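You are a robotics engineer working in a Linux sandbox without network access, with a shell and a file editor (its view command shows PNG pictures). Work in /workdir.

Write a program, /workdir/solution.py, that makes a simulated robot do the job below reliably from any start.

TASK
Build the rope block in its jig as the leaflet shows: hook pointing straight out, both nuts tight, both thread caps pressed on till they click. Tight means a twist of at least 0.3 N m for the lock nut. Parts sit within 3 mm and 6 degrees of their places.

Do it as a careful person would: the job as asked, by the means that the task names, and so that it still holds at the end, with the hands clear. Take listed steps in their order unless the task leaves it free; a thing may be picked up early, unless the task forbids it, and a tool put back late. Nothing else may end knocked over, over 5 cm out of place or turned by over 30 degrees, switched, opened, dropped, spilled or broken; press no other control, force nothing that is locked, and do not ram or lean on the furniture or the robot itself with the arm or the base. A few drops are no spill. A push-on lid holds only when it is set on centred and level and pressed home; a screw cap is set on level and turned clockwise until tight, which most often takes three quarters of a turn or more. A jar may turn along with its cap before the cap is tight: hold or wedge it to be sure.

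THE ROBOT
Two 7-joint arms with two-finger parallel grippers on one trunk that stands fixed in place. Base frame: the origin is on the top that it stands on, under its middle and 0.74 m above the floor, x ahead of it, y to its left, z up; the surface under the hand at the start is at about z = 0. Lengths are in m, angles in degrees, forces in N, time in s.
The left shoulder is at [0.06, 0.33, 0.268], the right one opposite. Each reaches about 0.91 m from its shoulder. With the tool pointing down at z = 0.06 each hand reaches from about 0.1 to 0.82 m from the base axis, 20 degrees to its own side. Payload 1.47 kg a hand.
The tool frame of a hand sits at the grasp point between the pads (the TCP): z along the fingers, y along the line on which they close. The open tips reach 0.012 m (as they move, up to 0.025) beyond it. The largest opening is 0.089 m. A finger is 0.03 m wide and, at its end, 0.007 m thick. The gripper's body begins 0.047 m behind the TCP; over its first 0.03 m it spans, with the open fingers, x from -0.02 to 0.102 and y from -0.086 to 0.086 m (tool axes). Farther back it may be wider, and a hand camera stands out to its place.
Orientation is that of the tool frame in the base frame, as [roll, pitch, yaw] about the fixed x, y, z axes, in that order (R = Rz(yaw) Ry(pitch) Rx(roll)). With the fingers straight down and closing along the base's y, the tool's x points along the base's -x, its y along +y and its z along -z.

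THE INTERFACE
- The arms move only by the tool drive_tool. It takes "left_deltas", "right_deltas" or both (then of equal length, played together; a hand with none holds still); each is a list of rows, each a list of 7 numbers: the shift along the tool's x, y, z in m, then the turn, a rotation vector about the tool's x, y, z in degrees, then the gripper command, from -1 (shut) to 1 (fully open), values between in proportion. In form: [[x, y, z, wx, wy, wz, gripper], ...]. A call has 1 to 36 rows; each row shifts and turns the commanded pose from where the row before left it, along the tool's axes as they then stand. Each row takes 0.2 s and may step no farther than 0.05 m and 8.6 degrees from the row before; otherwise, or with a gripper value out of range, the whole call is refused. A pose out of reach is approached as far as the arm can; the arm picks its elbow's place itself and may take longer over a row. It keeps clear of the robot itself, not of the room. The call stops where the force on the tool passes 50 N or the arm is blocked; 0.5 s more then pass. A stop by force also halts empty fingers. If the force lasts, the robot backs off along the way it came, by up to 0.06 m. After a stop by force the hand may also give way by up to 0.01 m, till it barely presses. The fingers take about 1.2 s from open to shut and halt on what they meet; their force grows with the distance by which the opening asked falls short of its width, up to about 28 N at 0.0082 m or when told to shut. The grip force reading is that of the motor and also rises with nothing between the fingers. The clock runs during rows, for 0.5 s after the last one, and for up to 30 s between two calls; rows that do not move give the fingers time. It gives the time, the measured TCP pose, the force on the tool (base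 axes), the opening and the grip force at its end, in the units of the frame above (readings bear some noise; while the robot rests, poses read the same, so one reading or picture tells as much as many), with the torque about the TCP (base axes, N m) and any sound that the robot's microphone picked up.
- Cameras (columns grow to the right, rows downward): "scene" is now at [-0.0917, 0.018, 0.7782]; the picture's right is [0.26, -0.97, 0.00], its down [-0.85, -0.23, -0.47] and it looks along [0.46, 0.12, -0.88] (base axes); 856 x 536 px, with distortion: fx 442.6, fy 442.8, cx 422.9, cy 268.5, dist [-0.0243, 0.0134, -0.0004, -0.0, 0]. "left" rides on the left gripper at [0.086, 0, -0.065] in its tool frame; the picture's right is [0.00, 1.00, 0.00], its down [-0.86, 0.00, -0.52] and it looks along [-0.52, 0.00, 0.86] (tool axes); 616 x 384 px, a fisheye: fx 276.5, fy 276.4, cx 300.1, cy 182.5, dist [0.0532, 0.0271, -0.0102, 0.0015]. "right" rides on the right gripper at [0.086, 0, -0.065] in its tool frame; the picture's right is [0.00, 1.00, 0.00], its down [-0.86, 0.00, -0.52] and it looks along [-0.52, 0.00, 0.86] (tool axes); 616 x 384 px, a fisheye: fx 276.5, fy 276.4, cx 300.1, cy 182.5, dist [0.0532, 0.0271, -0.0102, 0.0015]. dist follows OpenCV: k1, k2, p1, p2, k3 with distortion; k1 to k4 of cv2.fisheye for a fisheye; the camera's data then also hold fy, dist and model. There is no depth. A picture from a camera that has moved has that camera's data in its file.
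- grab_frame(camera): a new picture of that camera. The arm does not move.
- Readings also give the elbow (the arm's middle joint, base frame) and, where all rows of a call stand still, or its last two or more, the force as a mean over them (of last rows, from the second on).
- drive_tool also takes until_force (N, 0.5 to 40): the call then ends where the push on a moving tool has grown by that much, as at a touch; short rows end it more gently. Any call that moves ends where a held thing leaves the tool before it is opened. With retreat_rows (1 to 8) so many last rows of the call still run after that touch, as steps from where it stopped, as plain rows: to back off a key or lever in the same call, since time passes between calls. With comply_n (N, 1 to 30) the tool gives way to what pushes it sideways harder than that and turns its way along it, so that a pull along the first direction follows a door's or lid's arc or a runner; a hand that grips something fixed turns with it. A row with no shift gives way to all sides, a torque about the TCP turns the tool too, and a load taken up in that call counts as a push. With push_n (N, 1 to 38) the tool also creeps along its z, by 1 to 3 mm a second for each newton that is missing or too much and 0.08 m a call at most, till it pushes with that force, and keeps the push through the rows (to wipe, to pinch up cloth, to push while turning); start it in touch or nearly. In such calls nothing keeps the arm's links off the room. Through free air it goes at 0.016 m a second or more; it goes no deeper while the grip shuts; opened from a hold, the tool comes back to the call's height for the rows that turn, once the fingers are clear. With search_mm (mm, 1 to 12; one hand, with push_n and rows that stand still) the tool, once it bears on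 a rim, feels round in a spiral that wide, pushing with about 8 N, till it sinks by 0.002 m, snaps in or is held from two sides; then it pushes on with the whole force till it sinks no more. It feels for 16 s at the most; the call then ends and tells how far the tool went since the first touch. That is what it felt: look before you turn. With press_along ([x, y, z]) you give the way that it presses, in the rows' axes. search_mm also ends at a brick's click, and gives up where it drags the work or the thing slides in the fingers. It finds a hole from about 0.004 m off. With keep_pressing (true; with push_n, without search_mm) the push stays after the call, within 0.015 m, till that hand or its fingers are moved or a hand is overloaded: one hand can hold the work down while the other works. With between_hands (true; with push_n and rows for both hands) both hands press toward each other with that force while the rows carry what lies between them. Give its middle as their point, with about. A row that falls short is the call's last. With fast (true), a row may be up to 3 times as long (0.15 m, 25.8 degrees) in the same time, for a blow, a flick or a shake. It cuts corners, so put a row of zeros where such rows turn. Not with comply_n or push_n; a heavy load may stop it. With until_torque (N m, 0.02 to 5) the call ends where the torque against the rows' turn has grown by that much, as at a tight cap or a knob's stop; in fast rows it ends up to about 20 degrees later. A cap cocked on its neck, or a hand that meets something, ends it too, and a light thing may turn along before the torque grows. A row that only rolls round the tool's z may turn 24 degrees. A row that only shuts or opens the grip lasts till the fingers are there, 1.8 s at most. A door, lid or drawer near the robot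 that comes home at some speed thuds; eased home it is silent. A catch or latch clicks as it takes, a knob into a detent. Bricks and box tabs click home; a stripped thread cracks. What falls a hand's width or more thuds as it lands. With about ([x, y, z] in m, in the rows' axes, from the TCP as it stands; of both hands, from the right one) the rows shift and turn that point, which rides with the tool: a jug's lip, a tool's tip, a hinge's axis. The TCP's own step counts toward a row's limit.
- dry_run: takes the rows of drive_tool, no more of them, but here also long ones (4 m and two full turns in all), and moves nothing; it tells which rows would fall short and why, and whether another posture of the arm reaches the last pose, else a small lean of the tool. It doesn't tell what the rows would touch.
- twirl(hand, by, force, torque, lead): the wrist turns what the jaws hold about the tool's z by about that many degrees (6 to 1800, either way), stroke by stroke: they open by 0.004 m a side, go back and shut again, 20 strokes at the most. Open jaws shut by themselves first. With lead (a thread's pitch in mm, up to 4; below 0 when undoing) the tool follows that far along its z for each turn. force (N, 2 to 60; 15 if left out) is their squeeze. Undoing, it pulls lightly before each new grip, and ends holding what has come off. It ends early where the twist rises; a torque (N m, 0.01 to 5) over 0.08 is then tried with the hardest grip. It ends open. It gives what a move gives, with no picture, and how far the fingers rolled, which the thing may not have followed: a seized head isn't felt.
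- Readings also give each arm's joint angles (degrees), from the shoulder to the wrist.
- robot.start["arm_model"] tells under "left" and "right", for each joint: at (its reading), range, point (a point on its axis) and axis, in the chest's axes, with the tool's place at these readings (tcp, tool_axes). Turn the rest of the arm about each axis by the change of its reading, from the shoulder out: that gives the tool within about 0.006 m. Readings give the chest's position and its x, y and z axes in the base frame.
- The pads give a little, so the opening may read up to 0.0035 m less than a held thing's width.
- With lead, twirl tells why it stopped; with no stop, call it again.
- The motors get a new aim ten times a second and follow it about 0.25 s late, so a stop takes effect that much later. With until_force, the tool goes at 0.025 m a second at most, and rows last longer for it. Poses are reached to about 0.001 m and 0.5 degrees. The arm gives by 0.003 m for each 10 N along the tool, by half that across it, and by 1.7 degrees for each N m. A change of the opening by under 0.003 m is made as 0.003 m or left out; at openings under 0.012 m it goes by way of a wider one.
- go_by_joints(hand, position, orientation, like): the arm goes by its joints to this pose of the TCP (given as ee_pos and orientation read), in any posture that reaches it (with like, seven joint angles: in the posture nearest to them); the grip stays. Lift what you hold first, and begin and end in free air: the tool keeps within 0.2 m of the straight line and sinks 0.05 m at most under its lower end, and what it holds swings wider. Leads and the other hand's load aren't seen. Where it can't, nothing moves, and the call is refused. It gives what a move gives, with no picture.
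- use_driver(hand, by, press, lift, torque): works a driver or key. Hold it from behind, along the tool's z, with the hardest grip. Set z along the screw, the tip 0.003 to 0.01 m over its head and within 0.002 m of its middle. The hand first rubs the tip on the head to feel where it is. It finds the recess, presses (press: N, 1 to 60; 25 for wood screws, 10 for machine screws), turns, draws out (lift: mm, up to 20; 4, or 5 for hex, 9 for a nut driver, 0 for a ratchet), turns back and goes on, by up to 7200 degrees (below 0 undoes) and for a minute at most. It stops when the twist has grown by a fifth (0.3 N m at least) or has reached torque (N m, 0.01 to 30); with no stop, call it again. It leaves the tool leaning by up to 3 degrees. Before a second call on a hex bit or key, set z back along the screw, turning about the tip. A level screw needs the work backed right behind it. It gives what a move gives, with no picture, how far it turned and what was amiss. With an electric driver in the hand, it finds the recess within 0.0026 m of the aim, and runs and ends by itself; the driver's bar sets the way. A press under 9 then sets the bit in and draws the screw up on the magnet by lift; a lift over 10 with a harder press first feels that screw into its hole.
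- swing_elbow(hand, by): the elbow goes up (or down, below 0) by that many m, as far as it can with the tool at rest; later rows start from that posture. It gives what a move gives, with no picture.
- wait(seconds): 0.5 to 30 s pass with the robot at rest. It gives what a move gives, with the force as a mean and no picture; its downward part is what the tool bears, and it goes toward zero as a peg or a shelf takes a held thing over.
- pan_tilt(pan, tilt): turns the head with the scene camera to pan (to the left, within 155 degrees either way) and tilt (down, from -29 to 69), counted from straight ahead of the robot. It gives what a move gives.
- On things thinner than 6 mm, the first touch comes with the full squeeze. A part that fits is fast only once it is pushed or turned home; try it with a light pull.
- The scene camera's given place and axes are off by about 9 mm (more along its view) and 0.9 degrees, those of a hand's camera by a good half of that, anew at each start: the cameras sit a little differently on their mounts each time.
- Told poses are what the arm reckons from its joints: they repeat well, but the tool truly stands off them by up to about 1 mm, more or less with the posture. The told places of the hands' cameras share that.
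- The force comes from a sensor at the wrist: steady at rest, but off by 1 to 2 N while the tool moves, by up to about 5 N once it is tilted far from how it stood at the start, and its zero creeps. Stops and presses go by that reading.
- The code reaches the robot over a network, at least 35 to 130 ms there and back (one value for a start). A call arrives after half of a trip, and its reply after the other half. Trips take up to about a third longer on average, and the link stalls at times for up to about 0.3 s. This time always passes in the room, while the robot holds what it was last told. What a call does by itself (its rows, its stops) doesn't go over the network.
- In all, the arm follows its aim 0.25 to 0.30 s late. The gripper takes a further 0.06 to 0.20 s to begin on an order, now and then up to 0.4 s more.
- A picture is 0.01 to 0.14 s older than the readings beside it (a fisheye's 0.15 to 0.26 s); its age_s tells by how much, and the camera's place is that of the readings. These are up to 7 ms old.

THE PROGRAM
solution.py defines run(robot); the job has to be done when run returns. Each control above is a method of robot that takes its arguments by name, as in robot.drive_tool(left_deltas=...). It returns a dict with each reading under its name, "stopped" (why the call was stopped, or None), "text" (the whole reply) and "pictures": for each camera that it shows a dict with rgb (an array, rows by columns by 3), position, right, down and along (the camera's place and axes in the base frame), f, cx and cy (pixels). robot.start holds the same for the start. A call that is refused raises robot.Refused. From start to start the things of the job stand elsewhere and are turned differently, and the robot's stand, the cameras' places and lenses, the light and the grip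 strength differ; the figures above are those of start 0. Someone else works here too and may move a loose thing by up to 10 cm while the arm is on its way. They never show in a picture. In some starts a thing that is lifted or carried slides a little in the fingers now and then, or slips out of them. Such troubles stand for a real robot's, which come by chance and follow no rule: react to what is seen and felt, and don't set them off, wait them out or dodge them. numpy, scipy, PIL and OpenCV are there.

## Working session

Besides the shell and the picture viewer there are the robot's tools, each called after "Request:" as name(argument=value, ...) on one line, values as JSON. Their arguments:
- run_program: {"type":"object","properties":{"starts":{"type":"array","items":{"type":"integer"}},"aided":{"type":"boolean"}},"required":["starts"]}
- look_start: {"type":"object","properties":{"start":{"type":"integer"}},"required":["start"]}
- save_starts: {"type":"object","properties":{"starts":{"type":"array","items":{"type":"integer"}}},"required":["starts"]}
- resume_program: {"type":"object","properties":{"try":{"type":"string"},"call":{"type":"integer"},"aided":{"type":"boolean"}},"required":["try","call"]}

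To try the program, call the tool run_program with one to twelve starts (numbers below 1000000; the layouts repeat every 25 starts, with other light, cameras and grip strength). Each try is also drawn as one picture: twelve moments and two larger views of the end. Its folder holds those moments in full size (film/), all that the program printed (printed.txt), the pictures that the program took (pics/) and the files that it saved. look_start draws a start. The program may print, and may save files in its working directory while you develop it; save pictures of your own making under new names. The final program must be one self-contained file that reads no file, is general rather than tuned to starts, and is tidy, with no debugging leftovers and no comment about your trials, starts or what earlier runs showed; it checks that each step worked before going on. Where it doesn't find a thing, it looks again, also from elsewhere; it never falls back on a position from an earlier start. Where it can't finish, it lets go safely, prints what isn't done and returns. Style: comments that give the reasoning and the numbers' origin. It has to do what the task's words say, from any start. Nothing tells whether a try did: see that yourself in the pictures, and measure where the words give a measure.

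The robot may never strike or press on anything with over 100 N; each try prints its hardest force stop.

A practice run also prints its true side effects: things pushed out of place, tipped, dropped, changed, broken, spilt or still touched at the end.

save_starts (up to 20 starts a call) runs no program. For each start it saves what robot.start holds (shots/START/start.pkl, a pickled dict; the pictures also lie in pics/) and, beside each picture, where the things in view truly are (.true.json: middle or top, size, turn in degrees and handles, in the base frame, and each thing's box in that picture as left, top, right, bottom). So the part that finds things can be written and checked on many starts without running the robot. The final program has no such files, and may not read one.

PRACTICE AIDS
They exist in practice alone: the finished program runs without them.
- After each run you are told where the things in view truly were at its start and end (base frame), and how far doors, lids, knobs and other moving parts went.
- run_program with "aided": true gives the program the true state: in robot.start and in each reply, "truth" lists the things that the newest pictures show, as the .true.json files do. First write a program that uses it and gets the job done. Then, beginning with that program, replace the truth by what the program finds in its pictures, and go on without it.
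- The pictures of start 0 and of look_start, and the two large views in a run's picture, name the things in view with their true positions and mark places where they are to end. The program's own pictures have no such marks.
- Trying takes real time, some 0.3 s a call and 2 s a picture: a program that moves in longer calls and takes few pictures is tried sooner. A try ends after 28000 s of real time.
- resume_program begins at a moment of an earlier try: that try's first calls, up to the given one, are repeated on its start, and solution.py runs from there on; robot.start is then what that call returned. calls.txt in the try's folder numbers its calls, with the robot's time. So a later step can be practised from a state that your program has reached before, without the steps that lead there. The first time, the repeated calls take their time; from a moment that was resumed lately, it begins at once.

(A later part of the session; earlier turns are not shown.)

```bash
cd /workdir && cat src/e_find.py src/f_bench.py
```

```text
# --------------------------------------------------------------------------
# Finding things in a picture
# --------------------------------------------------------------------------

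def ramp(values, zero, one):
    return np.clip((values - zero) / (one - zero), 0, 1)


def colours_of(tone):
    """How much each place looks like each material, from 0 to 1.

    The bounds lie between the materials' colours as measured under changing light, in logs
    relative to the table (light, red, blue): steel (-0.1 to 0.8, 0.13, 0.19), black plastic
    (-0.8, 0.14, 0.16), brass (-0.1, 0.3, -0.4), yellow (0.3, 0.3, -1.0), orange (-0.2, 0.85,
    -0.6), red (-0.7, 1.1, 0.1), wood (0.27, 0.31, -0.09).
    """
    light = np.log(tone[..., 1])
    red, blue = np.log(tone[..., 0]) - light, np.log(tone[..., 2]) - light
    table = ramp(np.hypot(red, blue), 0.12, 0.06)
    grey = ramp(blue, 0.04, 0.11) * ramp(red, 0.32, 0.22) * ramp(light, -0.45, -0.25)
    wood = ramp(np.hypot(red - 0.31, blue + 0.09), 0.16, 0.08) * ramp(light, -0.6, -0.3)
    return {
        "table": table, "grey": grey, "wood": wood, "bench": np.maximum(table, wood),
        "paper": ramp(red, 0.08, 0.14) * ramp(red, 0.45, 0.35) * ramp(light, 0.05, 0.2) * ramp(blue, 0.0, 0.06),
        "dark": ramp(light, -0.1, -0.5),
        "black": ramp(light, -0.35, -0.55) * ramp(red, 0.4, 0.3) * ramp(blue, -0.1, 0.03),
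        "brass": ramp(blue, -0.1, -0.22) * ramp(red, 0.08, 0.18) * ramp(red, 0.6, 0.45) * ramp(light, -0.7, -0.45),
        "yellow": ramp(blue, -0.4, -0.6) * ramp(red, 0.6, 0.45) * ramp(light, -0.2, 0.0),
        "orange": ramp(red, 0.45, 0.6) * ramp(blue, -0.15, -0.3),
        "red": ramp(red, 0.45, 0.6) * ramp(blue, -0.2, -0.08),
        "blue": ramp(blue, 0.45, 0.65) * ramp(red, 0.0, -0.2),
    }


class Map:
    """Pictures redrawn as one view from straight above, true to scale at the parts' height."""

    def __init__(self, low, high, cell, level=0.015):
        self.corner, self.cell, self.level = np.asarray(low, float), cell, level
        x, y = np.meshgrid(np.arange(low[0], high[0], cell), np.arange(low[1], high[1], cell))
        self.points = np.dstack([x, y, 0 * x + level]).astype(np.float32)
        self.total, self.weight = np.zeros(self.points.shape, np.float32), np.zeros(x.shape, np.float32)
        self.colours = None

    def add(self, view, solids=()):
        """Close and steep views count most; none is used beyond 55 degrees from the vertical."""
        eye = view.camera()[0]
        low, high = (np.maximum(0, (eye[:2] + s * 1.45 * eye[2] - self.corner) / self.cell).astype(int)
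                     for s in (-1, 1))
        part = np.s_[low[1]:high[1], low[0]:high[0]]
        if self.weight[part].size:
            distance = np.linalg.norm(self.points[part] - eye, axis=-1)
            steep = (eye[2] - self.level) / distance
            pixels = view.project(self.points[part])
            weight = sample(view.unhidden(solids), pixels) * (steep > 0.57) * steep ** 12 / distance ** 2
            self.total[part] += weight[..., None] * sample(view.tone, pixels)
            self.weight[part] += weight
        self.colours = None
        return self

    def colour(self, name):
        if self.colours is None:
            seen = (self.weight > 0).astype(np.float32)
            tone = (self.total + 1e-9) / (self.weight[..., None] + 1e-9)
            self.colours = {key: share * seen for key, share in colours_of(tone).items()} | {"seen": seen}
        return self.colours["seen"] - self.colours[name[3:]] if name.startswith("no ") else self.colours[name]

    def ring_share(self, colour, inner, outer):
        half = math.ceil(outer / self.cell) + 1
        radius = np.hypot(*np.mgrid[-half:half + 1, -half:half + 1]) * self.cell
        kernel = np.clip(np.minimum(radius - inner, outer - radius) / self.cell + 0.5, 0, 1)
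        return cv2.filter2D(self.colour(colour), -1, kernel / kernel.sum(), borderType=cv2.BORDER_CONSTANT)

    def cells(self, points):
        return (points[..., :2] - self.corner) / self.cell

    def shows(self, part):
        """Whether the map covers a part's place, with enough around it to find it there."""
        around = np.vstack([part.kind.points(), circle(part.kind.radius + 0.015, 0)[0]])
        cells = self.cells(apply(part.pose, around))
        inside = (cells > 0).all() and (cells < np.array(self.weight.shape[::-1]) - 1).all()
        return inside and sample(self.colour("seen"), cells).min() > 0.5

    def find(self, kind):
        """The places where the kind's colours are seen, as (score, pose), the best first."""
        score = np.float32(1)
        for colour, inner, outer, least in kind.colours:
            share = self.ring_share(colour, inner, outer)
            score = score * share * (share >= least)
        found = []
        for _ in range(10):
            row, column = np.unravel_index(score.argmax(), score.shape)
            best, xy, yaw = float(score[row, column]), self.points[row, column, :2], 0.0
            if best <= 0:
                break
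            cv2.circle(score, (int(column), int(row)), round(1.6 * kind.radius / self.cell), 0, -1)
            if kind.tail:
                yaws = np.arange(0, 360, 2.0)
                fits = np.ones(len(yaws))
                for colour, points, least in kind.tail:
                    turned = np.array([apply(flat_pose(xy, 0, a), points) for a in yaws])
                    share = sample(self.colour(colour), self.cells(turned)).mean(1)
                    fits *= share * (share >= least)
                best, yaw = best * fits.max(), bearing(sum(heading(a) for a in yaws[fits >= 0.95 * fits.max()]))
            if best > 0:
                found.append((best ** (1 / len(kind.colours + kind.tail)), flat_pose(xy, kind.foot, yaw)))
        return sorted(found, key=lambda item: -item[0])

    def find_leaflet(self, jig):
        """The leaflet's lower edge: 0.42 m of paper with table before it, facing the jig.

        Returns the pose of the edge's middle, its y pointing back, or None.
        """
        half = math.ceil(0.27 / self.cell)
        y, x = np.mgrid[-half:half + 1, -half:half + 1] * self.cell
        best, pose = 0.25, None
        for yaw in range(0, 360, 2):
            u, v = (x * c + y * s for c, s in (heading(yaw), heading(yaw + 90)))
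            score = (self.points[..., :2] - jig[0][:2]) @ heading(yaw + 90) > 0.1
            for colour, patch in (("paper", (abs(u) < 0.21) & (abs(v - 0.015) < 0.01)),
                                  ("table", (abs(u) < 0.21) & (abs(v + 0.017) < 0.01)),
                                  ("no paper", (abs(abs(u) - 0.235) < 0.02) & (abs(v - 0.005) < 0.015))):
                score = score * cv2.filter2D(self.colour(colour), -1, patch / patch.sum())
            if score.max() > best:
                best, pose = score.max(), flat_pose(self.points.reshape(-1, 3)[score.argmax()], 0, yaw)
        return pose


def close_up(view, solids=(), level=0.015):
    """The map of one picture, at about its own resolution."""
    eye = view.camera()[0]
    return Map(eye[:2] - 1.4 * eye[2], eye[:2] + 1.4 * eye[2], min(eye[2] / 220, 0.0015), level).add(view, solids)


def fit_level(views, masks, edges, pose, spread=(0.003, 3.0), windows=(4.0, 2.0, 1.2, 1.0)):
    """Fits the place and turn of a shape that lies level; returns its pose and the fit's share."""
    def place(x):
        return compose(pose, flat_pose(x, 0, x[2])), None

    x, share = fit_edges(views, masks, lambda x, eye: edges(eye), place, [spread[0], *spread], windows)
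    return place(x)[0], share


def calibrate(views, jig):
    """Fits the camera's mount and the pinned plate's pose to pictures from all round the jig.

    The told mount is off by several millimetres, while the bores leave 0.4 mm of play. The
    plate's outline gives a first fit; the pins' tips, 84 mm higher, then fix the rest.
    """
    hand = views[0].hand
    rim = polygon(teardrop(0.0013), JIG_TOP, 0.002)
    for edges, spread, windows in (
            (lambda x, eye: rim, (0.006, 1.0, 0.01, 5.0), (12, 6, 3, 1.5, 1)),
            (lambda x, eye: joined(rim, pin_edges(eye, JIG_TOP + 0.004, JIG_TOP + 0.004)),
             (0.003, 0.5, 0.002, 1.0), (2, 1.5, 1, 1))):
        def place(x, jig=jig, mount=hand.mount):
            return (compose(jig, flat_pose(x[6:8], 0, x[8])),
                    compose(mount, (x[:3], Rotation.from_rotvec(x[3:6], degrees=True).as_matrix())))

        x, share = fit_edges(views, [view.unhidden(margin=12) for view in views], edges, place,
                             np.repeat(spread, (3, 3, 2, 1)), windows)
        jig, hand.mount = place(x)
    return jig, share


# --------------------------------------------------------------------------
# What stands where, and how far a hand stays from it
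# --------------------------------------------------------------------------

class Solid:
    """A box, given by its ranges in a frame and widened by `radius`; a line so becomes a cylinder."""

    def __init__(self, frame, x, y, z, radius=0.0):
        ranges = np.array([x, y, z], float)
        self.pose = apply(frame, ranges.mean(1)), frame[1]
        self.half, self.radius = np.ptp(ranges, axis=1) / 2, radius
        self.extent = np.abs(frame[1]) @ (self.half + [radius, radius, 0])     # along the base's axes

    def distance(self, points):
        q = np.abs((points - self.pose[0]) @ self.pose[1]) - self.half
        x, y, z = q.T
        aside = np.hypot(np.maximum(x, 0), np.maximum(y, 0)) + np.minimum(np.maximum(x, y), 0) - self.radius
        return np.hypot(np.maximum(aside, 0), np.maximum(z, 0)) + np.minimum(np.maximum(aside, z), 0)

    def points(self):
        box = box_points(-self.half, self.half, 0.06)
        return apply(self.pose, (box[:, None] + circle(self.radius, 0, count=10)[0]).reshape(-1, 3))


def post(frame, radius, low, high, x=0.0, y=0.0):
    return Solid(frame, (x, x), (y, y), (low, high), radius)


@dataclass(eq=False)
class Part:
    kind: Kind
    pose: tuple
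    score: float = 1.0

    def solids(self):
        return [post(self.pose, radius, 0, self.kind.height, x, y) for x, y, radius in self.kind.discs()]


@functools.cache
def hand_points(opening):
    """The surface of the fingers, and that of the hand above them with its camera and wrist."""
    boxes = finger_boxes(opening)
    links = min(0.086, opening / 2 + 0.05)
    body = [((-0.02, -links, -0.09), (0.02, links, -0.047)), ((0.02, -0.025, -0.10), (0.11, 0.025, -0.047)),
            ((-0.04, -0.055, -0.18), (0.04, 0.055, -0.085))]
    return (np.vstack([box_points(*box, 0.005) for box in boxes[:4]]),
            np.vstack([*(box_points(*box, 0.008) for box in boxes[4:] + body),
                       *(circle(0.05, z, count=16)[0] for z in np.arange(-0.29, -0.17, 0.02))]))


class Bench:
    """Everything on the table. Places in the jig are given in the frame of the pinned plate."""

    def __init__(self, hands):
        self.hands = hands
        self.origin = flat_pose((0, 0), 0)
        self.robot = [post(self.origin, 0.05, 0, 0.02), post(self.origin, 0.04, 0, 0.7)]     # the mast
        for hand in hands:
            self.robot += [post(self.origin, 0.065, 0, 0.02, *hand.shoulder[:2]),
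                           post(self.origin, 0.052, 0, 0.35, *hand.shoulder[:2])]
        self.leaflet, self.walls, self.rack, self.spanner = [], [], [], []
        self.jig = None         # the pinned plate's pose as it lay at first, square in its pocket
        self.plate = None       # the same now; it has 1 mm and 3 degrees of play
        self.loose, self.built = [], []

    def set_leaflet(self, pose):
        """The leaflet leans on a foot 0.193 m deep. It stands at the back of the table, so
        the wall is taken to begin 0.04 m behind it, though not within the arms' own bulk."""
        self.leaflet = [Solid(compose(pose, (np.zeros(3), turn("x", 63))), (-0.21, 0.21), (0, 0.297), (-0.006, 0)),
                        Solid(pose, (-0.21, 0.21), (0, 0.193), (0, 0.008)),
                        Solid(pose, (-0.17, 0.17), (0.1, 0.193), (0, 0.2))]
        yaw = bearing(pose[1][:, 0])
        room = flat_pose((0, 0), 0, yaw + wrap(bearing(self.jig[1][:, 0]) - yaw, 90))
        behind = max(*(apply(pose, [(-0.21, 0.233, 0), (0.21, 0.233, 0)]) @ room[1][:, 1]),
                     *(hand.shoulder @ room[1][:, 1] + 0.13 for hand in self.hands))
        self.walls = [Solid(room, (-2, 2), (behind, behind + 1), (0, 2))]

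    def set_rack(self):
        """The rack's rails lie under the plates, 0.012 m to the small end's side of their main holes."""
        holes = apply(invert(self.jig), [part.pose[0] for part in self.loose if part.kind.foot])
        if len(holes):
            x = np.median(holes[:, 0]) + 0.012
            self.rack = [Solid(self.jig, (x - 0.03, x + 0.03), (holes[:, 1].min() - 0.05, holes[:, 1].max() + 0.05),
                               (0, RAIL_TOP - 0.003))]

    def set_spanner(self, blue):
        """The spanner stands in a small block, its blue handle 0.085 m long and on top."""
        middle = blue.mean(0)
        frame = flat_pose(middle, 0, bearing(np.linalg.svd(blue - middle, full_matrices=False)[2][0]))
        self.spanner = [Solid(frame, (-0.038, 0.038), (0, 0), (0.083, 0.102), 0.011),
                        post(frame, 0.015, 0, 0.09), Solid(frame, (-0.024, 0.024), (-0.024, 0.024), (0, 0.03))]

    def board(self):
        """The jig's board, and the block on which the hook rests."""
        return [Solid(self.jig, (-0.052, 0.128), (-0.051, 0.051), (0, JIG_TOP)),
                Solid(self.jig, (0.094, 0.128), (-0.041, 0.041), (0, 0.032))]

    def pins(self):
        return [post(self.plate, 0.006, 0, PIN_TOP, x) for x in (0, PIN_GAP)]

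    def stack(self):
        parts = [Part(part.kind, compose(self.plate, part.pose)) for part in self.built]
        return self.pins() + [solid for part in parts for solid in part.solids()]

    def bare_from(self, x):
        """The height above which the pin at `x` is bare."""
        return max([JIG_TOP] + [part.pose[0][2] + part.kind.height for part in self.built
                                if part.pose[0][0] == x or part.kind.foot])

    def screens(self):
        """Point sets of all that stands tall and so hides the table."""
        solids = self.robot + self.leaflet + self.spanner + (self.stack() if self.built else [])
        return [points[points[:, 2] < 0.3] for points in (solid.points() for solid in solids)]

    def fixed(self):
        return self.robot + self.leaflet + self.walls + self.spanner + self.rack

    def obstacles(self, hand, without=None, jig=True):
        """All that a hand must keep clear of; the other arm counts as parked straight ahead."""
        other = next(h for h in self.hands if h is not hand)
        solids = self.fixed() + [Solid(flat_pose(other.shoulder, 0), (-0.2, 0.41), (-0.085, 0.085), (0.33, 0.8))]
        if jig:
            solids += self.board() + self.stack()
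        return solids + [solid for part in self.loose if part is not without for solid in part.solids()]

    def clearance(self, hand, pose, opening, solids, load=None, swing=20.0):
        """The gap, up to 0.02 m, that is left beyond the margins; negative if there is none.

        The margins are 1 mm at the fingers, 4 mm at the hand and its load, and the links' own
        thickness along the forearm. Driven by its tool, the arm lets its elbow wander aside.
        """
        if not hand.reaches(pose):
            return -1.0
        fingers, body = hand_points(round(opening, 3))
        points = apply(pose, np.vstack([fingers, body] + ([] if load is None else [load])))
        margins = np.where(np.arange(len(points)) < len(fingers), 0.001, 0.004)
        gap = min(0.02, points[len(fingers):len(fingers) + len(body), 2].min() - 0.006)
        lowest, highest = points.min(0) - 0.025, points.max(0) + 0.025
        for solid in solids:
            low, high = solid.pose[0] - solid.extent, solid.pose[0] + solid.extent
            if (low < highest).all() and (high > lowest).all():
                near = points[:, 2] < high[2] + 0.025
                gap = min(gap, (solid.distance(points[near]) - margins[near]).min())
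        for side in (-swing, swing):
            forearm = np.linspace(*hand.arm(pose, side), 6)
            for solid in self.leaflet + self.walls:
                gap = min(gap, (solid.distance(forearm) - np.linspace(0.055, 0.11, 6)).min())
        return gap

    def on_open_table(self, kind, xy):
        """Whether a loose part can lie there at all; what seems to lie elsewhere is a false find."""
        solids = self.robot + self.leaflet + self.walls + self.spanner + self.board()
        if not kind.foot:
            solids = solids + self.rack
        return all(solid.distance(np.array([[*xy, 0.004]]))[0] > 0.004 for solid in solids)

    def notice(self, chart, kinds):
        """Brings the list of loose parts up to date with what a map shows."""
        for kind in kinds:
            found = [Part(kind, pose, score) for score, pose in chart.find(kind)
                     if score > 0.75 and self.on_open_table(kind, pose[0][:2])]
            for part in [part for part in self.loose if part.kind is kind]:
                same = [new for new in found if math.dist(new.pose[0], part.pose[0]) < 0.015]
                if same:
                    part.pose, part.score = same[0].pose, same[0].score
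                    found.remove(same[0])
                elif chart.shows(part):
                    self.loose.remove(part)
            self.loose += found
```

```bash
cd /workdir && cat src/g_move.py && sed -n 1,250p src/h_job.py
```

```text
# --------------------------------------------------------------------------
# Ways and grips
# --------------------------------------------------------------------------

def grasps(kind):
    """The tool's poses, in a part's frame, from which that part can be gripped, as (lean, pose).

    The hook is taken by the slanting stretch of its shank, the only place where it cannot
    pivot between the pads; all else across the round end. A leaning tool reaches close to the
    shoulder or far from it. It holds the part near its fingers' lower corners.
    """
    spot = (0.0345, 0.008) if kind is HOOK else (0, 0)
    yaws = ((39, 219) if kind is HOOK else (0, 180) if kind.tail
            else range(30, 390, 60) if kind is NUT else range(0, 360, 15))
    for lean in (0, -6, 10, -12, 20, -20, 28, -30, -40):
        shift = float(np.clip(lean / 1500, -0.008, 0.008))
        rise = max(kind.tip_rise, 0.0005 + (0.015 - abs(shift)) * abs(math.sin(math.radians(lean))))
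        if rise <= 0.6 * kind.height:
            for yaw in yaws:
                axes = tool_axes(yaw, lean)
                yield lean, (np.array([*spot, rise]) - axes @ [shift, 0, tip_reach(kind.width())], axes)


class Mover:
    """Plans and makes the moves. One arm works at a time while the other is parked."""

    def __init__(self, bench):
        self.bench = bench
        self.active = None
        self.failed = []        # (hand, pose) that the robot could not reach

    def has_failed(self, hand, pose):
        return any(hand is h and math.dist(pose[0], p[0]) < 0.02 and np.trace(pose[1].T @ p[1]) > 2.98
                   for h, p in self.failed)

    def clear(self, hand, poses, opening, solids, load=None, swing=20.0):
        return all(self.bench.clearance(hand, pose, opening, solids, load, swing) > 0 for pose in poses)

    def route(self, hand, start, goal, opening, solids, load=None):
        """The lowest clear way between two poses, or None."""
        for height in (0.0, 0.14, 0.18, 0.24, HIGH):
            vias = []
            for pose in (start, goal):
                radius, azimuth, z, roll, lean = hand.polar(pose)
                within = (hand.from_polar(r, azimuth, max(z, height), roll, lean)
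                          for r in np.arange(radius, 0.1, -0.02))
                vias.append(next(filter(hand.reaches, within), pose))
            poses = hand.line(vias[0], start) + hand.arc(vias[1], vias[0]) + hand.line(goal, vias[1])
            if self.clear(hand, poses, opening, solids, load):
                return poses
        return None

    def approach(self, hand, goal, opening):
        """A high pose from which the goal is in easy reach, and the way down from it; or None."""
        radius, azimuth, _, roll, lean = hand.polar(goal)
        solids = self.bench.obstacles(hand)
        for r, tilt in ((np.clip(radius, 0.3, 0.55), 0), (0.48, 0), (0.48, lean), (0.38, 0)):
            high = hand.from_polar(r, azimuth, HIGH, roll, tilt)
            if self.clear(hand, [high], opening, solids):
                way = self.route(hand, high, goal, opening, solids)
                if way:
                    return high, way
        return None

    def rise(self, hand):
        """Takes an empty hand up to the travelling height."""
        if hand.aim[0][2] < HIGH - 0.02:
            found = self.approach(hand, hand.aim, hand.opening)
            if found:
                hand.move(found[1][-2::-1] + [found[0]])
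            else:
                radius, azimuth, _, roll, _ = hand.polar(hand.aim)
                hand.lift(0.14)
                hand.move(hand.line(hand.from_polar(np.clip(radius, 0.3, 0.55), azimuth, HIGH, roll, 0)))

    def swing(self, hand, high):
        """Goes between high poses, on a wider arc where the elbow would swing back to the wall."""
        solids = self.bench.walls
        if not self.clear(hand, hand.arc(high), hand.opening, solids, swing=0.0):
            for pose in (hand.aim, high):
                hand.unfold(hand.from_polar(0.48, *hand.polar(pose)[1:]))
        hand.unfold(high)

    def park(self):
        if self.active:
            self.rise(self.active)
            self.swing(self.active, self.active.from_polar(0.3, 0, HIGH, 0, 0))
            self.active = None

    def drive(self, hand, poses, rest=0):
        """Follows a way after asking the robot; a goal that it cannot reach is not tried again."""
        try:
            if not hand.can_follow(poses):
                raise Trouble(f"the {hand.name} arm cannot get there")
            hand.move(poses, rest)
        except Trouble:
            self.failed.append((hand, poses[-1]))
            raise

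    def travel(self, hand, goal, opening):
        """Takes an empty hand to a pose: directly if it is near, else by way of a high pose."""
        way = None
        if hand is not self.active:
            self.park()
        elif math.dist(hand.aim[0], goal[0]) < 0.13 and abs(hand.polar(hand.aim)[3] - hand.polar(goal)[3]) < 65:
            way = self.route(hand, hand.aim, goal, max(opening, hand.opening), self.bench.obstacles(hand))
        self.active = hand
        if not way:
            found = self.approach(hand, goal, opening)
            if not found:
                self.failed.append((hand, goal))
                raise Trouble(f"the {hand.name} arm has no clear way")
            self.rise(hand)
            self.swing(hand, found[0])
            way = found[1]
        hand.opening = opening
        self.drive(hand, way)

    def carry(self, hand, held, goal):
        load = apply(held.pose, held.kind.points())
        way = self.route(hand, hand.aim, goal, held.kind.width(), self.bench.obstacles(hand), load)
        if not way:
            raise Trouble(f"there is no clear way for the {held.kind.name}")
        self.drive(hand, way)


# --------------------------------------------------------------------------
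# The job
# --------------------------------------------------------------------------

@dataclass
class Step:
    kind: Kind
    x: float            # the pin: 0 for the main pin, PIN_GAP for the hook's
    seat: float         # height of the part's underside at the end
    rest: float = None  # where it comes to rest when merely slid on, if that is higher

    def name(self):
        return f"{self.kind.name} on the {'hook' if self.x else 'main'} pin at {self.seat * 1000:.0f} mm"

    def pose(self, yaw=0.0):
        return flat_pose((self.x, 0), self.rest or self.seat, yaw)


# The leaflet's order; the heights add up from the parts' thicknesses.
STEPS = [Step(SPACER, PIN_GAP, 0.012), Step(SHEAVE, 0, 0.012), Step(DIVIDER, 0, 0.028),
         Step(BUSH, PIN_GAP, 0.032), Step(SHEAVE, 0, 0.032), Step(HOOK, PIN_GAP, 0.032),
         Step(DIVIDER, 0, 0.048), Step(SPACER, PIN_GAP, 0.052), Step(SHEAVE, 0, 0.052),
         Step(TOP_PLATE, 0, 0.068), Step(NUT, 0, 0.075, 0.084), Step(NUT, PIN_GAP, 0.075, 0.084),
         Step(CAP, 0, 0.088, 0.089), Step(CAP, PIN_GAP, 0.088, 0.089)]

TABLE = (-0.06, -0.68), (0.96, 0.68)       # corners of the area that the arms can reach


class Job:
    def __init__(self, robot):
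        self.robot = robot
        self.hands = [Hand(robot, name) for name in ("left", "right")]
        self.bench = Bench(self.hands)
        self.mover = Mover(self.bench)
        self.steps = list(STEPS)        # those still to do
        self.chart = None               # the table as first seen
        self.held = None                # the part in the fingers, its pose in the tool's frame

    # ---- Looking round ----

    def first_look(self):
        """Pictures from high poses, which are safe wherever the leaflet and the wall stand."""
        for hand in sorted(self.hands, key=lambda h: -h.side * h.aim[0][1]):
            radius, azimuth, _, roll, _ = hand.polar(hand.aim)
            if hand.side * azimuth < 0:         # stretching first brings the elbow in from the side
                radius = max(radius, 0.48)
            hand.move(hand.line(hand.from_polar(radius, azimuth, HIGH, roll, 0)))
            hand.unfold(hand.from_polar(0.48, 0, HIGH, roll, 0))
            hand.unfold(hand.from_polar(0.3, 0, HIGH, 0, 0))
        views = []
        for hand in self.hands:
            for radius, azimuth, roll in ((0.3, 0, 50), (0.5, 0, -30), (0.5, 0, 125), (0.5, -28, -140),
                                          (0.5, -28, 40), (0.5, 0, 30)):
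                hand.unfold(hand.from_polar(radius, hand.side * azimuth, HIGH, hand.side * roll, 0))
                views.append(hand.look())
            hand.unfold(hand.from_polar(0.3, 0, HIGH, 0, 0))
        return views

    def find_jig(self, views):
        bench = self.bench
        found = [find for view in views for find in close_up(view, bench.screens()).find(PINNED_PLATE)]
        if not found:
            raise Trouble("the jig is not to be seen")
        bench.jig = bench.plate = max(found, key=lambda find: find[0])[1]
        chart = Map(*TABLE, 0.005, level=0.0)
        for view in views:
            chart.add(view, bench.screens())
        leaflet = chart.find_leaflet(bench.jig)
        if leaflet is None:
            raise Trouble("the leaflet is not to be seen, so no low move is safe")
        bench.set_leaflet(leaflet)
        return leaflet

    def calibrate(self, hand):
        """Pictures of the jig with the wrist turned all round, from near and far."""
        bench, views = self.bench, []
        azimuth = bearing(bench.jig[0] - hand.shoulder)
        for roll, z, ahead, aside in ((-130, 0.19, 0, 0), (-90, 0.14, 0, 0.05), (-40, 0.14, 0.04, 0),
                                      (0, 0.14, -0.04, -0.03), (40, 0.19, 0.03, 0.05),
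                                      (90, 0.14, 0, -0.05), (130, 0.14, 0.03, 0.02)):
            yaw = azimuth + 180 + roll
            xy = bench.jig[0][:2] + ahead * heading(yaw) + aside * heading(yaw + 90)
            try:
                self.mover.travel(hand, (np.array([*xy, z]), tool_axes(yaw)), FULL_OPENING)
                views.append(hand.look())
            except Trouble:
                continue
        if len(views) < 4:
            raise Trouble(f"the {hand.name} hand cannot look at the jig from enough sides")
        bench.jig, share = calibrate(views, bench.jig)
        bench.plate = bench.jig
        if share < 0.6:
            raise Trouble(f"the {hand.name} camera's pictures do not fit the pinned plate")
        return views

    def survey(self):
        bench = self.bench
        views = self.first_look()
        leaflet = self.find_jig(views)
        near = [view for hand in self.hands for view in self.calibrate(hand)]
        leaflet, share = fit_level(views, [view.unhidden() for view in views], leaflet_edges, leaflet,
                                   (0.02, 3.0), (12, 6, 3, 1.5))
        if share > 0.25:
            bench.set_leaflet(leaflet)
        handle = Map(*TABLE, 0.003, level=0.093)
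        for view in views:
            handle.add(view, bench.screens())
        blue = handle.points[handle.ring_share("blue", 0, 0.004) > 0.6][:, :2]
        if len(blue) > 20:
            bench.set_spanner(blue[np.linalg.norm(blue - np.median(blue, axis=0), axis=1) < 0.06])
        self.chart = Map(*TABLE, 0.00125)
        for view in views + near:
            self.chart.add(view, bench.screens())
        bench.notice(self.chart, (DIVIDER, TOP_PLATE))
        bench.set_rack()
        bench.notice(self.chart, self.kinds())
        self.search(self.kinds())

    def kinds(self):
        return list(dict.fromkeys(step.kind for step in self.steps))

    def missing(self, kinds):
        return [kind for kind in kinds
                if sum(part.kind is kind for part in self.bench.loose) < sum(step.kind is kind for step in self.steps)]

    def search(self, kinds, near=None):
        """Looks from one place after another until as many parts are known as are needed."""
        spots = [np.array([x, y]) for x in (0.15, 0.38, 0.6, 0.8) for y in (0.0, 0.22, -0.22, 0.47, -0.47)]
        if near is not None:
            spots = [near, *sorted(spots, key=lambda spot: math.dist(spot, near))]
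        for spot in spots:
            if not self.missing(kinds):
                return
            view = self.look_at(spot)
            if view:
                self.bench.notice(close_up(view, self.bench.screens()), self.kinds())

    def look_at(self, spot):
        """A picture of that place from the first pose that gives one, or None."""
        for hand in sorted(self.hands, key=lambda h: math.dist(h.shoulder[:2], spot)):
            for z, roll, back in itertools.product((0.24, HIGH), (0, 70, -70, 140, -140), (0.0, 0.12)):
                yaw = bearing(spot - hand.shoulder[:2]) + 180 + roll
                pose = np.array([*(spot - back * heading(yaw)), z]), tool_axes(yaw)
                if not self.mover.has_failed(hand, pose) and self.mover.approach(hand, pose, FULL_OPENING):
                    try:
                        self.mover.travel(hand, pose, FULL_OPENING)
                        return hand.look()
                    except Trouble:
                        break
        return None

    # ---- Choosing a grip ----

    def seat_yaws(self, step, grasp):
        """The part's turns on its pin. The fingers have to close across the line of the pins.

        Tightening the nuts turns the pinned plate clockwise to the end of its play and leaves
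        the hook behind on its rest, so the hook is laid for that.
        """
        if step.kind is HOOK:
            return [wrap(bearing(self.bench.jig[1][:, 0]) - bearing(self.bench.plate[1][:, 0])) - 3.0]
        return [0.0] if step.kind.tail else [a - yaw_and_lean(grasp[1])[0] for a in (0, 180)]

    def seat_pose(self, hand, step, grasp):
        """The tool's pose with the part on its seat, or None if this grip cannot put it there."""
        bench, solids = self.bench, self.bench.obstacles(hand, jig=False)
        poses = [compose(compose(bench.plate, step.pose(yaw)), grasp) for yaw in self.seat_yaws(step, grasp)]
        for pose in sorted(poses, key=lambda pose: abs(hand.polar(pose)[3])):
            above = raised(pose, 0.135 - step.pose()[0][2])
            if (abs(yaw_and_lean(pose[1])[1]) < 13 and not self.mover.has_failed(hand, above)
                    and self.mover.clear(hand, [raised(pose, 0.01), above], step.kind.opening(), solids)):
                return pose
        return None

    def choices(self, part, step, direct_only=False):
        """The grips on a part as (cost, hand, grasp), the best first."""
        bench, kind, found = self.bench, part.kind, []
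        for hand in self.hands:
            solids = bench.obstacles(hand, without=part)
            for lean, grasp in grasps(kind):
                pose = compose(part.pose, grasp)
                if (direct_only and abs(lean) > 13) or self.mover.has_failed(hand, raised(pose, 0.075)):
                    continue
                gap = bench.clearance(hand, pose, kind.opening(), solids)
                if gap <= 0:
                    continue
                seat = self.seat_pose(hand, step, grasp) if abs(lean) < 13 else None
                if seat is None and direct_only:
                    continue
                radius, _, _, roll, _ = hand.polar(pose)
                # Setting the part down on the way is the last resort. Otherwise: room round the
                # fingers, an upright tool, little wrist roll and a middling reach.
                cost = (60 * (seat is None) + np.interp(gap, (0, 0.004, 0.012), (90, 15, 0))
                        + 1.2 * abs(lean) + 0.06 * abs(roll)
                        + 100 * max(0, 0.26 - radius, radius - 0.55) + 150 * max(0, -hand.side * pose[0][1])
                        + (0 if seat is None else 0.06 * abs(hand.polar(seat)[3])))
                found.append((cost, hand, grasp))
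        return sorted(found, key=lambda choice: choice[0])

    def usable(self, hand, part, grasp):
        """Whether there is a way to a grip, and straight down to it."""
        pose, opening = compose(part.pose, grasp), part.kind.opening()
        return (self.mover.clear(hand, [raised(pose, z) for z in (0.0, 0.015, 0.035, 0.055)], opening,
                                 self.bench.obstacles(hand, without=part))
                and self.mover.approach(hand, raised(pose, 0.075), opening) is not None)

    def choose(self, step):
        parts = [part for part in self.bench.loose if part.kind is step.kind]
        choices = [(cost - 100 * part.score, hand, part, grasp)
                   for part in parts for cost, hand, grasp in self.choices(part, step)]
        for _, hand, part, grasp in sorted(choices, key=lambda choice: choice[0]):
            if self.usable(hand, part, grasp):
                return hand, part, grasp
        raise Trouble(f"no hand can get at a {step.kind.name}" if parts else f"no {step.kind.name} is to be seen")

    # ---- Fetching ----

    def measure(self, part, view):
        """Fits a loose part's edges in a close picture; returns whether they are there."""
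        mask = view.unhidden(self.bench.screens())
        starts = (0, 20, 40) if part.kind is NUT else (0,)
        pose, share = max((fit_level([view], [mask], part.kind.edges, compose(part.pose, flat_pose((0, 0), 0, yaw)),
                                     (0.003, 10.0 if part.kind.period else 1e-3)) for yaw in starts),
                          key=lambda fit: fit[1])
        if share > 0.45:
            part.pose = pose
        return share > 0.45

    def find_grip(self, step):
        """Brings a hand over a part and looks at it until the grip and the picture agree."""
        bench, last_seen = self.bench, None
        for _ in range(8):
            if not any(part.kind is step.kind for part in bench.loose):
                self.search([step.kind], last_seen)
            hand, part, grasp = self.choose(step)
            last_seen = part.pose[0][:2]
            self.mover.travel(hand, raised(compose(part.pose, grasp), 0.075), step.kind.opening())
            view = hand.look()
            bench.notice(close_up(view, bench.screens()), self.kinds())
            if part not in bench.loose or math.dist(part.pose[0][:2], last_seen) > 0.012:
                continue                    # someone has moved it
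            if not self.measure(part, view):
                bench.loose.remove(part)
                continue
            lean, yaw = yaw_and_lean(grasp[1])[1], yaw_and_lean(hand.aim[1])[0]
            for _, other, grasp in self.choices(part, step):
                to_yaw, to_lean = yaw_and_lean(compose(part.pose, grasp)[1])
                if (other is hand and abs(to_lean - lean) < 1 and abs(wrap(to_yaw - yaw)) < 35
```

```bash
cd /workdir && sed -n 250,500p src/h_job.py; cat dev/wrap.py dev/rv.py dev/mk.py dev/ed.py dev/devsol.py
```

```text
                if (other is hand and abs(to_lean - lean) < 1 and abs(wrap(to_yaw - yaw)) < 35
                        and self.usable(hand, part, grasp)):
                    return hand, part, grasp
        raise Trouble(f"no {step.kind.name} stays where it was seen")

    def pick(self, step):
        hand, part, grasp = self.find_grip(step)
        kind, pose = part.kind, compose(part.pose, grasp)
        down = hand.line(raised(pose, 0.075)) + hand.line(raised(pose, 0.024), raised(pose, 0.075), 0.02)
        if not hand.can_follow(down + [pose]):
            self.mover.failed.append((hand, raised(pose, 0.075)))
            raise Trouble(f"the {hand.name} arm cannot reach down to the {kind.name}")
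        hand.move(down, rest=1)
        if hand.lower(pose, 6) > 0.003:
            raise Trouble(f"the fingers met something beside the {kind.name}")
        width = hand.grip(0.0)
        # The pads give by up to 3.5 mm, and a nut is 2.6 mm wider over its corners.
        if not -0.005 < width - kind.width() < 0.003:
            hand.grip(kind.opening())
            raise Trouble(f"the fingers closed to {width * 1000:.0f} mm on the {kind.name}")
        self.bench.loose.remove(part)
        in_hand = compose(invert(hand.pose()), part.pose)
        in_hand[0][1] = invert(grasp)[0][1]             # the fingers have centred it
        self.held = Part(kind, in_hand)
        hand.lift(hand.aim[0][2] + 0.045)
        return hand

    def still_held(self, hand):
        if hand.reading("grip_width") < self.held.kind.width() - 0.006:
            kind, self.held = self.held.kind, None
            raise Trouble(f"the {kind.name} slipped out of the fingers")

    def release(self, hand):
        kind, self.held = self.held.kind, None
        hand.grip(kind.opening())

    def spare_place(self, hand, step):
        """A tool pose that sets the held part on free table, from where it can go straight to its pin."""
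        bench, kind, grasp = self.bench, self.held.kind, invert(self.held.pose)
        solids = bench.obstacles(hand)
        spots = np.array([(x, y, 0.004) for x in np.arange(0.14, 0.7, 0.03) for y in np.arange(-0.45, 0.46, 0.03)])
        room = np.min([solid.distance(spots) for solid in solids], axis=0)
        table = sample(self.chart.ring_share("table", 0, 0.08), self.chart.cells(spots))
        reach = np.linalg.norm(spots[:, :2] - hand.shoulder[:2], axis=1)
        cost = np.abs(reach - 0.42) + 0.5 * np.linalg.norm(spots - hand.aim[0], axis=1) - 4 * np.minimum(room, 0.07)
        for index in np.argsort(cost):
            if room[index] < kind.radius + 0.02 or table[index] < 0.6:
                continue
            azimuth = bearing(spots[index] - hand.shoulder)
            for roll in (0, 40, -40, 80, -80, 120, -120):
                part = Part(kind, flat_pose(spots[index], 0, azimuth + 180 + roll - yaw_and_lean(grasp[1])[0]))
                pose, points = compose(part.pose, grasp), apply(part.pose, kind.points())
                if (min(solid.distance(points).min() for solid in solids) > 0.015
                        and not self.mover.has_failed(hand, raised(pose, 0.045))
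                        and self.mover.clear(hand, [pose, raised(pose, 0.045), raised(pose, 0.075)], kind.opening(), solids)
                        and self.choices(part, step, direct_only=True)):
                    return part, pose
        raise Trouble(f"there is no free place for the {kind.name}")

    def set_down(self, hand, step):
        part, pose = self.spare_place(hand, step)
        self.mover.carry(hand, self.held, raised(pose, 0.045))
        self.still_held(hand)
        hand.lower(pose, 3)
        self.release(hand)
        self.bench.loose.append(part)
        hand.lift(pose[0][2] + 0.075)

    # ---- Putting a part on its pin ----

    def measure_pins(self, views):
        bench = self.bench
        load = [apply(self.held.pose, self.held.kind.points())] if self.held else []
        masks = [view.unhidden([apply(view.tool, points) for points in load]) for view in views]
        bare = bench.bare_from(0), bench.bare_from(PIN_GAP)
        pose, share = fit_level(views, masks, lambda eye: pin_edges(eye, *bare), bench.plate, (0.002, 2.0))
        if share < 0.4:
            raise Trouble("the pins are not where they were")
        bench.plate = pose

    def measure_held(self, view):
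        """Fits the held part's edges; returns whether it still sits as it was gripped."""
        view = copy.copy(view)
        view.tool = self.bench.origin
        kind, before = self.held.kind, self.held.pose
        pose, share = fit_level([view], [view.unhidden()], kind.edges, before, (0.002, 4.0 if kind.period else 1e-3))
        self.held.pose = pose
        return share > 0.4 and math.dist(pose[0], before[0]) < (0.004 if kind is HOOK else 0.002)

    def line_up(self, hand, step):
        """Looks at the pins from both sides of the load, then returns the tool's pose at the seat."""
        seat = self.seat_pose(hand, step, invert(self.held.pose))
        if seat is None:
            return None
        views, yaw = [], yaw_and_lean(seat[1])[0]
        above = raised(seat, 0.135 - step.pose()[0][2])
        sides = [np.r_[0.03 * heading(yaw) + side * heading(yaw + 90), 0] for side in (0.06, -0.06)]
        for shift in sorted(sides, key=lambda shift: math.dist(above[0] + shift, hand.aim[0])):
            self.mover.carry(hand, self.held, (above[0] + shift, above[1]))
            self.still_held(hand)
            views.append(hand.look())
        self.still_held(hand)
        if not self.measure_held(views[-1]):
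            return None
        self.measure_pins(views)
        return self.seat_pose(hand, step, invert(self.held.pose))

    def slide_on(self, hand, step, seat):
        """Lowers the held part over its pin; returns whether it went all the way.

        Where it catches, on the pin's tip or shoulder or on the bush, it is lifted a little
        and tried again about a millimetre aside, in widening rings.
        """
        bench = self.bench
        hand.move(hand.line(raised(seat, hand.aim[0][2] - seat[0][2])))
        hand.move(hand.line(raised(seat, PIN_TOP + 0.005 - step.pose()[0][2]), step=0.01), rest=2)
        self.still_held(hand)
        # On the lowest seats the hand would meet the pins' tips; the part slides the rest alone.
        body = apply(seat, hand_points(round(step.kind.opening(), 3))[1])
        short = next(z for z in np.arange(0.0005, 0.06, 0.001)
                     if all(pin.distance(body + z * UP).min() > 0.002 for pin in bench.pins()))
        goal = raised(seat, short)
        shifts = [np.r_[radius * heading(angle), 0] for radius, angles in (
            (0.0008, (0, 180, 90, 270)), (0.0012, (45, 225, 135, 315)), (0.002, (0, 180, 90, 270))) for angle in angles]
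        missing = hand.lower(goal, 3)
        for shift in shifts:
            if missing < 0.002:
                break
            self.still_held(hand)
            aside = goal[0] + shift, goal[1]
            hand.follow([raised(hand.aim, 0.002), raised(aside, missing + 0.002)], rest=1)
            missing = hand.lower(aside, 3)
        if missing >= 0.002:
            hand.lift(seat[0][2] + 0.135 - step.pose()[0][2])
        return missing < 0.002

    def seated(self, hand, step):
        """Looks whether the part lies on its seat."""
        bench = self.bench
        yaw = yaw_and_lean(hand.aim[1])[0]
        middle = apply(bench.plate, (step.x, 0, 0))[:2]
        self.mover.travel(hand, (np.array([*(middle + 0.03 * heading(yaw)), 0.15]), tool_axes(yaw)), FULL_OPENING)
        view = hand.look()
        self.measure_pins([view])
        mask = view.unhidden([post(bench.plate, 0.006, step.seat + step.kind.height, PIN_TOP, x).points()
                              for x in (0, PIN_GAP)], margin=1)
        starts = (0, 20, 40) if step.kind is NUT else (0,)
        seat = compose(bench.plate, flat_pose((step.x, 0), step.seat))
        pose, share = max((fit_level([view], [mask], step.kind.edges, compose(seat, flat_pose((0, 0), 0, yaw)),
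                                     (0.001, 10.0 if step.kind.period else 1e-3), (3, 1.5, 1)) for yaw in starts),
                          key=lambda fit: fit[1])
        return share > 0.4 and math.dist(pose[0], seat[0]) < 0.002

    def tighten(self, hand, step):
        """Runs the nut down its thread (1.5 mm a turn, some six turns) and tightens it."""
        yaw = yaw_and_lean(hand.aim[1])[0]
        xy = apply(self.bench.plate, (step.x, 0, 0))[:2]
        tips = step.rest + 0.002
        for _ in range(8):
            hand.move(hand.line((np.array([*xy, tips + tip_reach(NUT.width())]), tool_axes(yaw))), rest=1)
            hand.reply = self.robot.twirl(hand=hand.name, by=720, lead=1.5, torque=0.5, force=20)
            hand.aim, hand.opening = hand.pose(), hand.reading("grip_width")
            if "rose to the torque" in (hand.reply["stopped"] or ""):
                hand.grip(NUT.opening())
                return
            # The next two turns take the tips 3 mm lower; they must stay above the top plate.
            yaw = yaw_and_lean(hand.aim[1])[0]
            tips = max(hand.aim[0][2] - tip_reach(NUT.width()), step.seat + 0.0035)
        raise Trouble("the nut does not get tight")

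    def press(self, hand, step):
        """Presses the cap home with the shut fingertips; it takes up to about 35 N."""
        xy = apply(self.bench.plate, (step.x, 0, 0))[:2]
        home = np.array([*xy, step.seat + CAP.height + tip_reach(0)]), tool_axes(yaw_and_lean(hand.aim[1])[0])
        hand.lift(home[0][2] + 0.008)
        hand.move(hand.line(raised(home, 0.008)))
        hand.grip(0.0)
        for force in (24, 32, 39):
            # The arm gives by 3 mm for each 10 N.
            hand.follow(hand.line(raised(home, -0.016), step=0.001), until_force=force)
            clicked = bool(hand.reply.get("heard"))
            hand.move(hand.line(raised(home, 0.004)))
            if clicked:
                return
        raise Trouble("the cap did not click")

    def place(self, step):
        """Fetches a part and slides it on; returns the hand, or None if it had to be set down."""
        hand = self.pick(step)
        for _ in range(2):
            seat = self.line_up(hand, step)
            if seat is None:
                break
            if self.slide_on(hand, step, seat):
                self.release(hand)
                return hand
        self.set_down(hand, step)
        return None

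    def do(self, step):
        for _ in range(8):
            try:
                hand = self.place(step)
            except Trouble as trouble:
                print(f"{step.name()}: {trouble}")
                self.recover(step)
                continue
            if hand:
                if step.kind is NUT:
                    self.tighten(hand, step)
                if step.kind is CAP:
                    self.press(hand, step)
                hand.lift(0.15)
                self.bench.built.append(Part(step.kind, flat_pose((step.x, 0), step.seat)))
                self.seated(hand, step)
                return
        raise Trouble("it failed eight times")

    def recover(self, step):
        hand = self.mover.active
        if hand and self.held:
            self.set_down(hand, step)
        elif hand:
            hand.lift(hand.aim[0][2] + 0.05)

    def build(self):
        self.survey()
        while self.steps:
            self.do(self.steps[0])
            self.steps.pop(0)
        self.mover.park()


def run(robot):
    job = Job(robot)
    try:
        job.build()
        print("The rope block is built.")
    except Trouble as trouble:
        print(f"Stopped: {trouble}. Not done: {'; '.join(step.name() for step in job.steps)}")
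"""Development harness: records calls and logs what the program does."""
import sys,time,pickle,traceback; sys.path.insert(0,'/workdir/dev')
import prog, numpy as np
from prog import *
from rec import Rec
LOG=[]; FITS=[]; STATE=[]
def main(robot,job_hook=None):
    R=Rec(robot)
    def now():
        return next((r['time'] for n,k,r in R.calls[::-1] if 'time' in r),0)
    def log(*a): LOG.append(f'[{len(R.calls)-1} {now():.0f}s] '+' '.join(str(x) for x in a))
    def say(*a): log('!!',*a); print(f'[{len(R.calls)-1}]',*a)
    prog.print=say; prog.log=log
    def after(cls,name,fmt):
        f=getattr(cls,name)
        def g(*a,**k):
            r=f(*a,**k); s=fmt(r,*a,**k)
            if s is not None: log(name,s)
            return r
        setattr(cls,name,g)
    def pol(h,p): return np.round(h.polar(p)*[100,1,100,1,1]).astype(int).tolist()
    fl=prog.fit_level
    def fit_level(views,masks,edges,pose,*a,**k):
        p,q=fl(views,masks,edges,pose,*a,**k); d=compose(invert(pose),p); who=sys._getframe(1)
        while who.f_code.co_name.startswith('<') or who.f_code.co_name.startswith('fit'): who=who.f_back
        log('   fit',who.f_code.co_name,(d[0][:2]*1e3).round(2),round(bearing(d[1][:,0]),1),'q',round(q,2))
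        FITS.append(dict(who=who.f_code.co_name,line=len(LOG)-1,calls=[v.call for v in views],pose=p,start=pose,q=q,px=[v.project(apply(p,edges(apply(invert(p),v.camera()[0]))[0])) for v in views],masks=[m>0 for m in masks]))
        return p,q
    prog.fit_level=fit_level
    lk=Hand.look
    def look(h):
        v=lk(h); v.call=len(R.calls)-1; return v
    Hand.look=look
    after(prog,'calibrate',lambda r,v,j:f'{len(v)} {r[0][0].round(4)} {bearing(r[0][1][:,0]):.2f} q {r[1]:.2f}')
    after(Job,'survey',lambda r,j:[(p.kind.name[:5],*p.pose[0][:2].round(3).tolist(),round(p.score,2)) for p in j.bench.loose])
    after(Job,'choose',lambda r,j,s:f'{s.kind.name} {r[1].pose[0][:2].round(3)} {r[0].name} {pol(r[0],compose(r[1].pose,r[2]))}')
    after(Job,'look_at',lambda r,j,s:f'{np.round(s,2)} {r is not None}')
    after(Job,'spare_place',lambda r,*a:r[0].pose[0].round(3))
    after(Hand,'lower',lambda r,h,g,f:f'{r*1e3:.1f} F{h.reading("ft_force")} M{h.reading("moment")}')
    after(Hand,'grip',lambda r,h,o:f'{r*1e3:.1f}' if o==0 else None)
    after(Job,'seated',lambda r,j,h,s,*a:f'{s.name()} {r}')
    do=Job.do
    def do2(j,step):
        log('=====',step.name())
        STATE.append(dict(call=len(R.calls)-1,steps=len(j.steps),mounts=[h.mount for h in j.hands],hues=[h.table_hue for h in j.hands],aims=[h.aim for h in j.hands],openings=[h.opening for h in j.hands],active=j.mover.active and j.mover.active.name,
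            bench={k:getattr(j.bench,k) for k in('leaflet','walls','rack','spanner','jig','plate')},loose=[(p.kind.name,p.pose,p.score) for p in j.bench.loose]))
        return do(j,step)
    Job.do=do2
    t0=time.process_time()
    try: (job_hook or prog.run)(R)
    except Exception: say(traceback.format_exc()[-900:])
    finally:
        for i,(n,k,r) in enumerate(R.calls):
            if n=='twirl' or 'heard' in r: LOG.append(f'#{i} {n} {r.get("fingers rolled")} {r.get("heard")} {(r.get("stopped") or "")[:50]}')
        LOG.append(f'cpu {time.process_time()-t0:.0f}')
        R.save(); open('log.txt','w').write('\n'.join(LOG)+'\n'); pickle.dump((FITS,STATE),open('fits.pkl','wb'))
"""Rebuilds hands and views of a run made with the harness."""
from data import *
import sys
def open_run(run):
    d=sorted(glob.glob(f'/workdir/runs/{run}'))[-1]
    calls=pickle.load(open(d+'/calls.pkl','rb')); fits,state=pickle.load(open(d+'/fits.pkl','rb'))
    return d,calls,fits,state
def views(calls,state=None,upto=10**9):
    rb=Fake(calls[0][2]); H={n:Hand(rb,n) for n in('left','right')}; V={}
    if state:
        for h,m in zip(H.values(),state[0]['mounts']): h.mount=m
    for i,(n,k,r) in enumerate(calls[:upto]):
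        if 'left_ee_pos' in r:
            for h in H.values(): h.reply=r
        if n=='grab_frame':
            p=r['pictures'][k['camera']]; v=V[i]=View(H[k['camera']],p); v.call=i; v.truth=r.get('truth',[]); v.pic=p
    return H,V
def crops(calls,f,size=380,label=''):
    out=[]
    for c,px,m in zip(f['calls'],f['px'],f['masks']):
        rgb=list(calls[c][2]['pictures'].values())[0]['rgb']
        if not len(px): continue
        mid=(px.min(0)+px.max(0))/2; s=min(6,size/(np.ptp(px,axis=0).max()+40))
        M=np.array([[s,0,size/2-s*mid[0]],[0,s,size/2-s*mid[1]]]); im=cv2.warpAffine(rgb,M,(size,size),flags=cv2.INTER_CUBIC)
        for p,ok in zip(px,sample(m.astype(np.float32),px)>.5): cv2.circle(im,tuple(np.round(M@[*p,1]).astype(int)),1,(0,255,255) if ok else (255,0,255),-1)
        cv2.putText(im,f"{label}{c} {f['who'][-8:]} {f['q']:.2f}",(3,14),0,.5,(255,255,0)); out.append(im)
    return out
def job_at(calls,state,k=0):
    st=state[k]; j=Job(Fake(calls[0][2]))
    for h,m,a,o in zip(j.hands,st['mounts'],st['aims'],st['openings']): h.mount,h.aim,h.opening=m,a,o
    for key,v in st['bench'].items(): setattr(j.bench,key,v)
    KS={s.kind.name:s.kind for s in STEPS}
    j.bench.loose=[Part(KS[n],p,s) for n,p,s in st['loose']]; done=len(STEPS)-st['steps']
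    j.steps=STEPS[done:]; j.bench.built=[Part(s.kind,flat_pose((s.x,0),s.seat)) for s in STEPS[:done]]
    j.mover.active=next((h for h in j.hands if h.name==st['active']),None)
    return j
def why(j,h,pose,op,solids,load=None):
    b=j.bench
    if not h.reaches(pose): return 'reach'
    m=min((b.clearance(h,pose,op,[s],load),i) for i,s in enumerate(solids)); s=solids[m[1]]
    return f'gap {m[0]*1e3:.1f} arm {b.clearance(h,pose,op,[])*1e3:.1f} at {s.pose[0].round(3)} ext {s.extent.round(3)}'
import glob,sys
src=''.join(open(f).read() for f in sorted(glob.glob('/workdir/src/[a-z]_*.py')))
open('/workdir/dev/prog.py','w').write(src)
if len(sys.argv)>1 and sys.argv[1]=='final': open('/workdir/solution.py','w').write(src)
import glob
def rep(old,new,count=1):
    hits=[f for f in sorted(glob.glob('/workdir/src/[a-z]_*.py')) if old in open(f).read()]
    assert len(hits)==1 or (count==0 and hits),(len(hits),old)
    for f in hits:
        s=open(f).read(); assert count==0 or s.count(old)==count,(s.count(old),old)
        open(f,'w').write(s.replace(old,new))
def between(a,b,new):
    "replaces from the start of a up to (not including) b"
    hits=[f for f in sorted(glob.glob('/workdir/src/[a-z]_*.py')) if a in open(f).read()]
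    assert len(hits)==1,(len(hits),a)
    s=open(hits[0]).read(); assert s.count(a)==1,a; i=s.index(a); k=s.index(b,i) if b else len(s)
    open(hits[0],'w').write(s[:i]+new+s[k:])
import sys; sys.path.insert(0,'/workdir/dev')
import wrap
def run(robot): wrap.main(robot)
```

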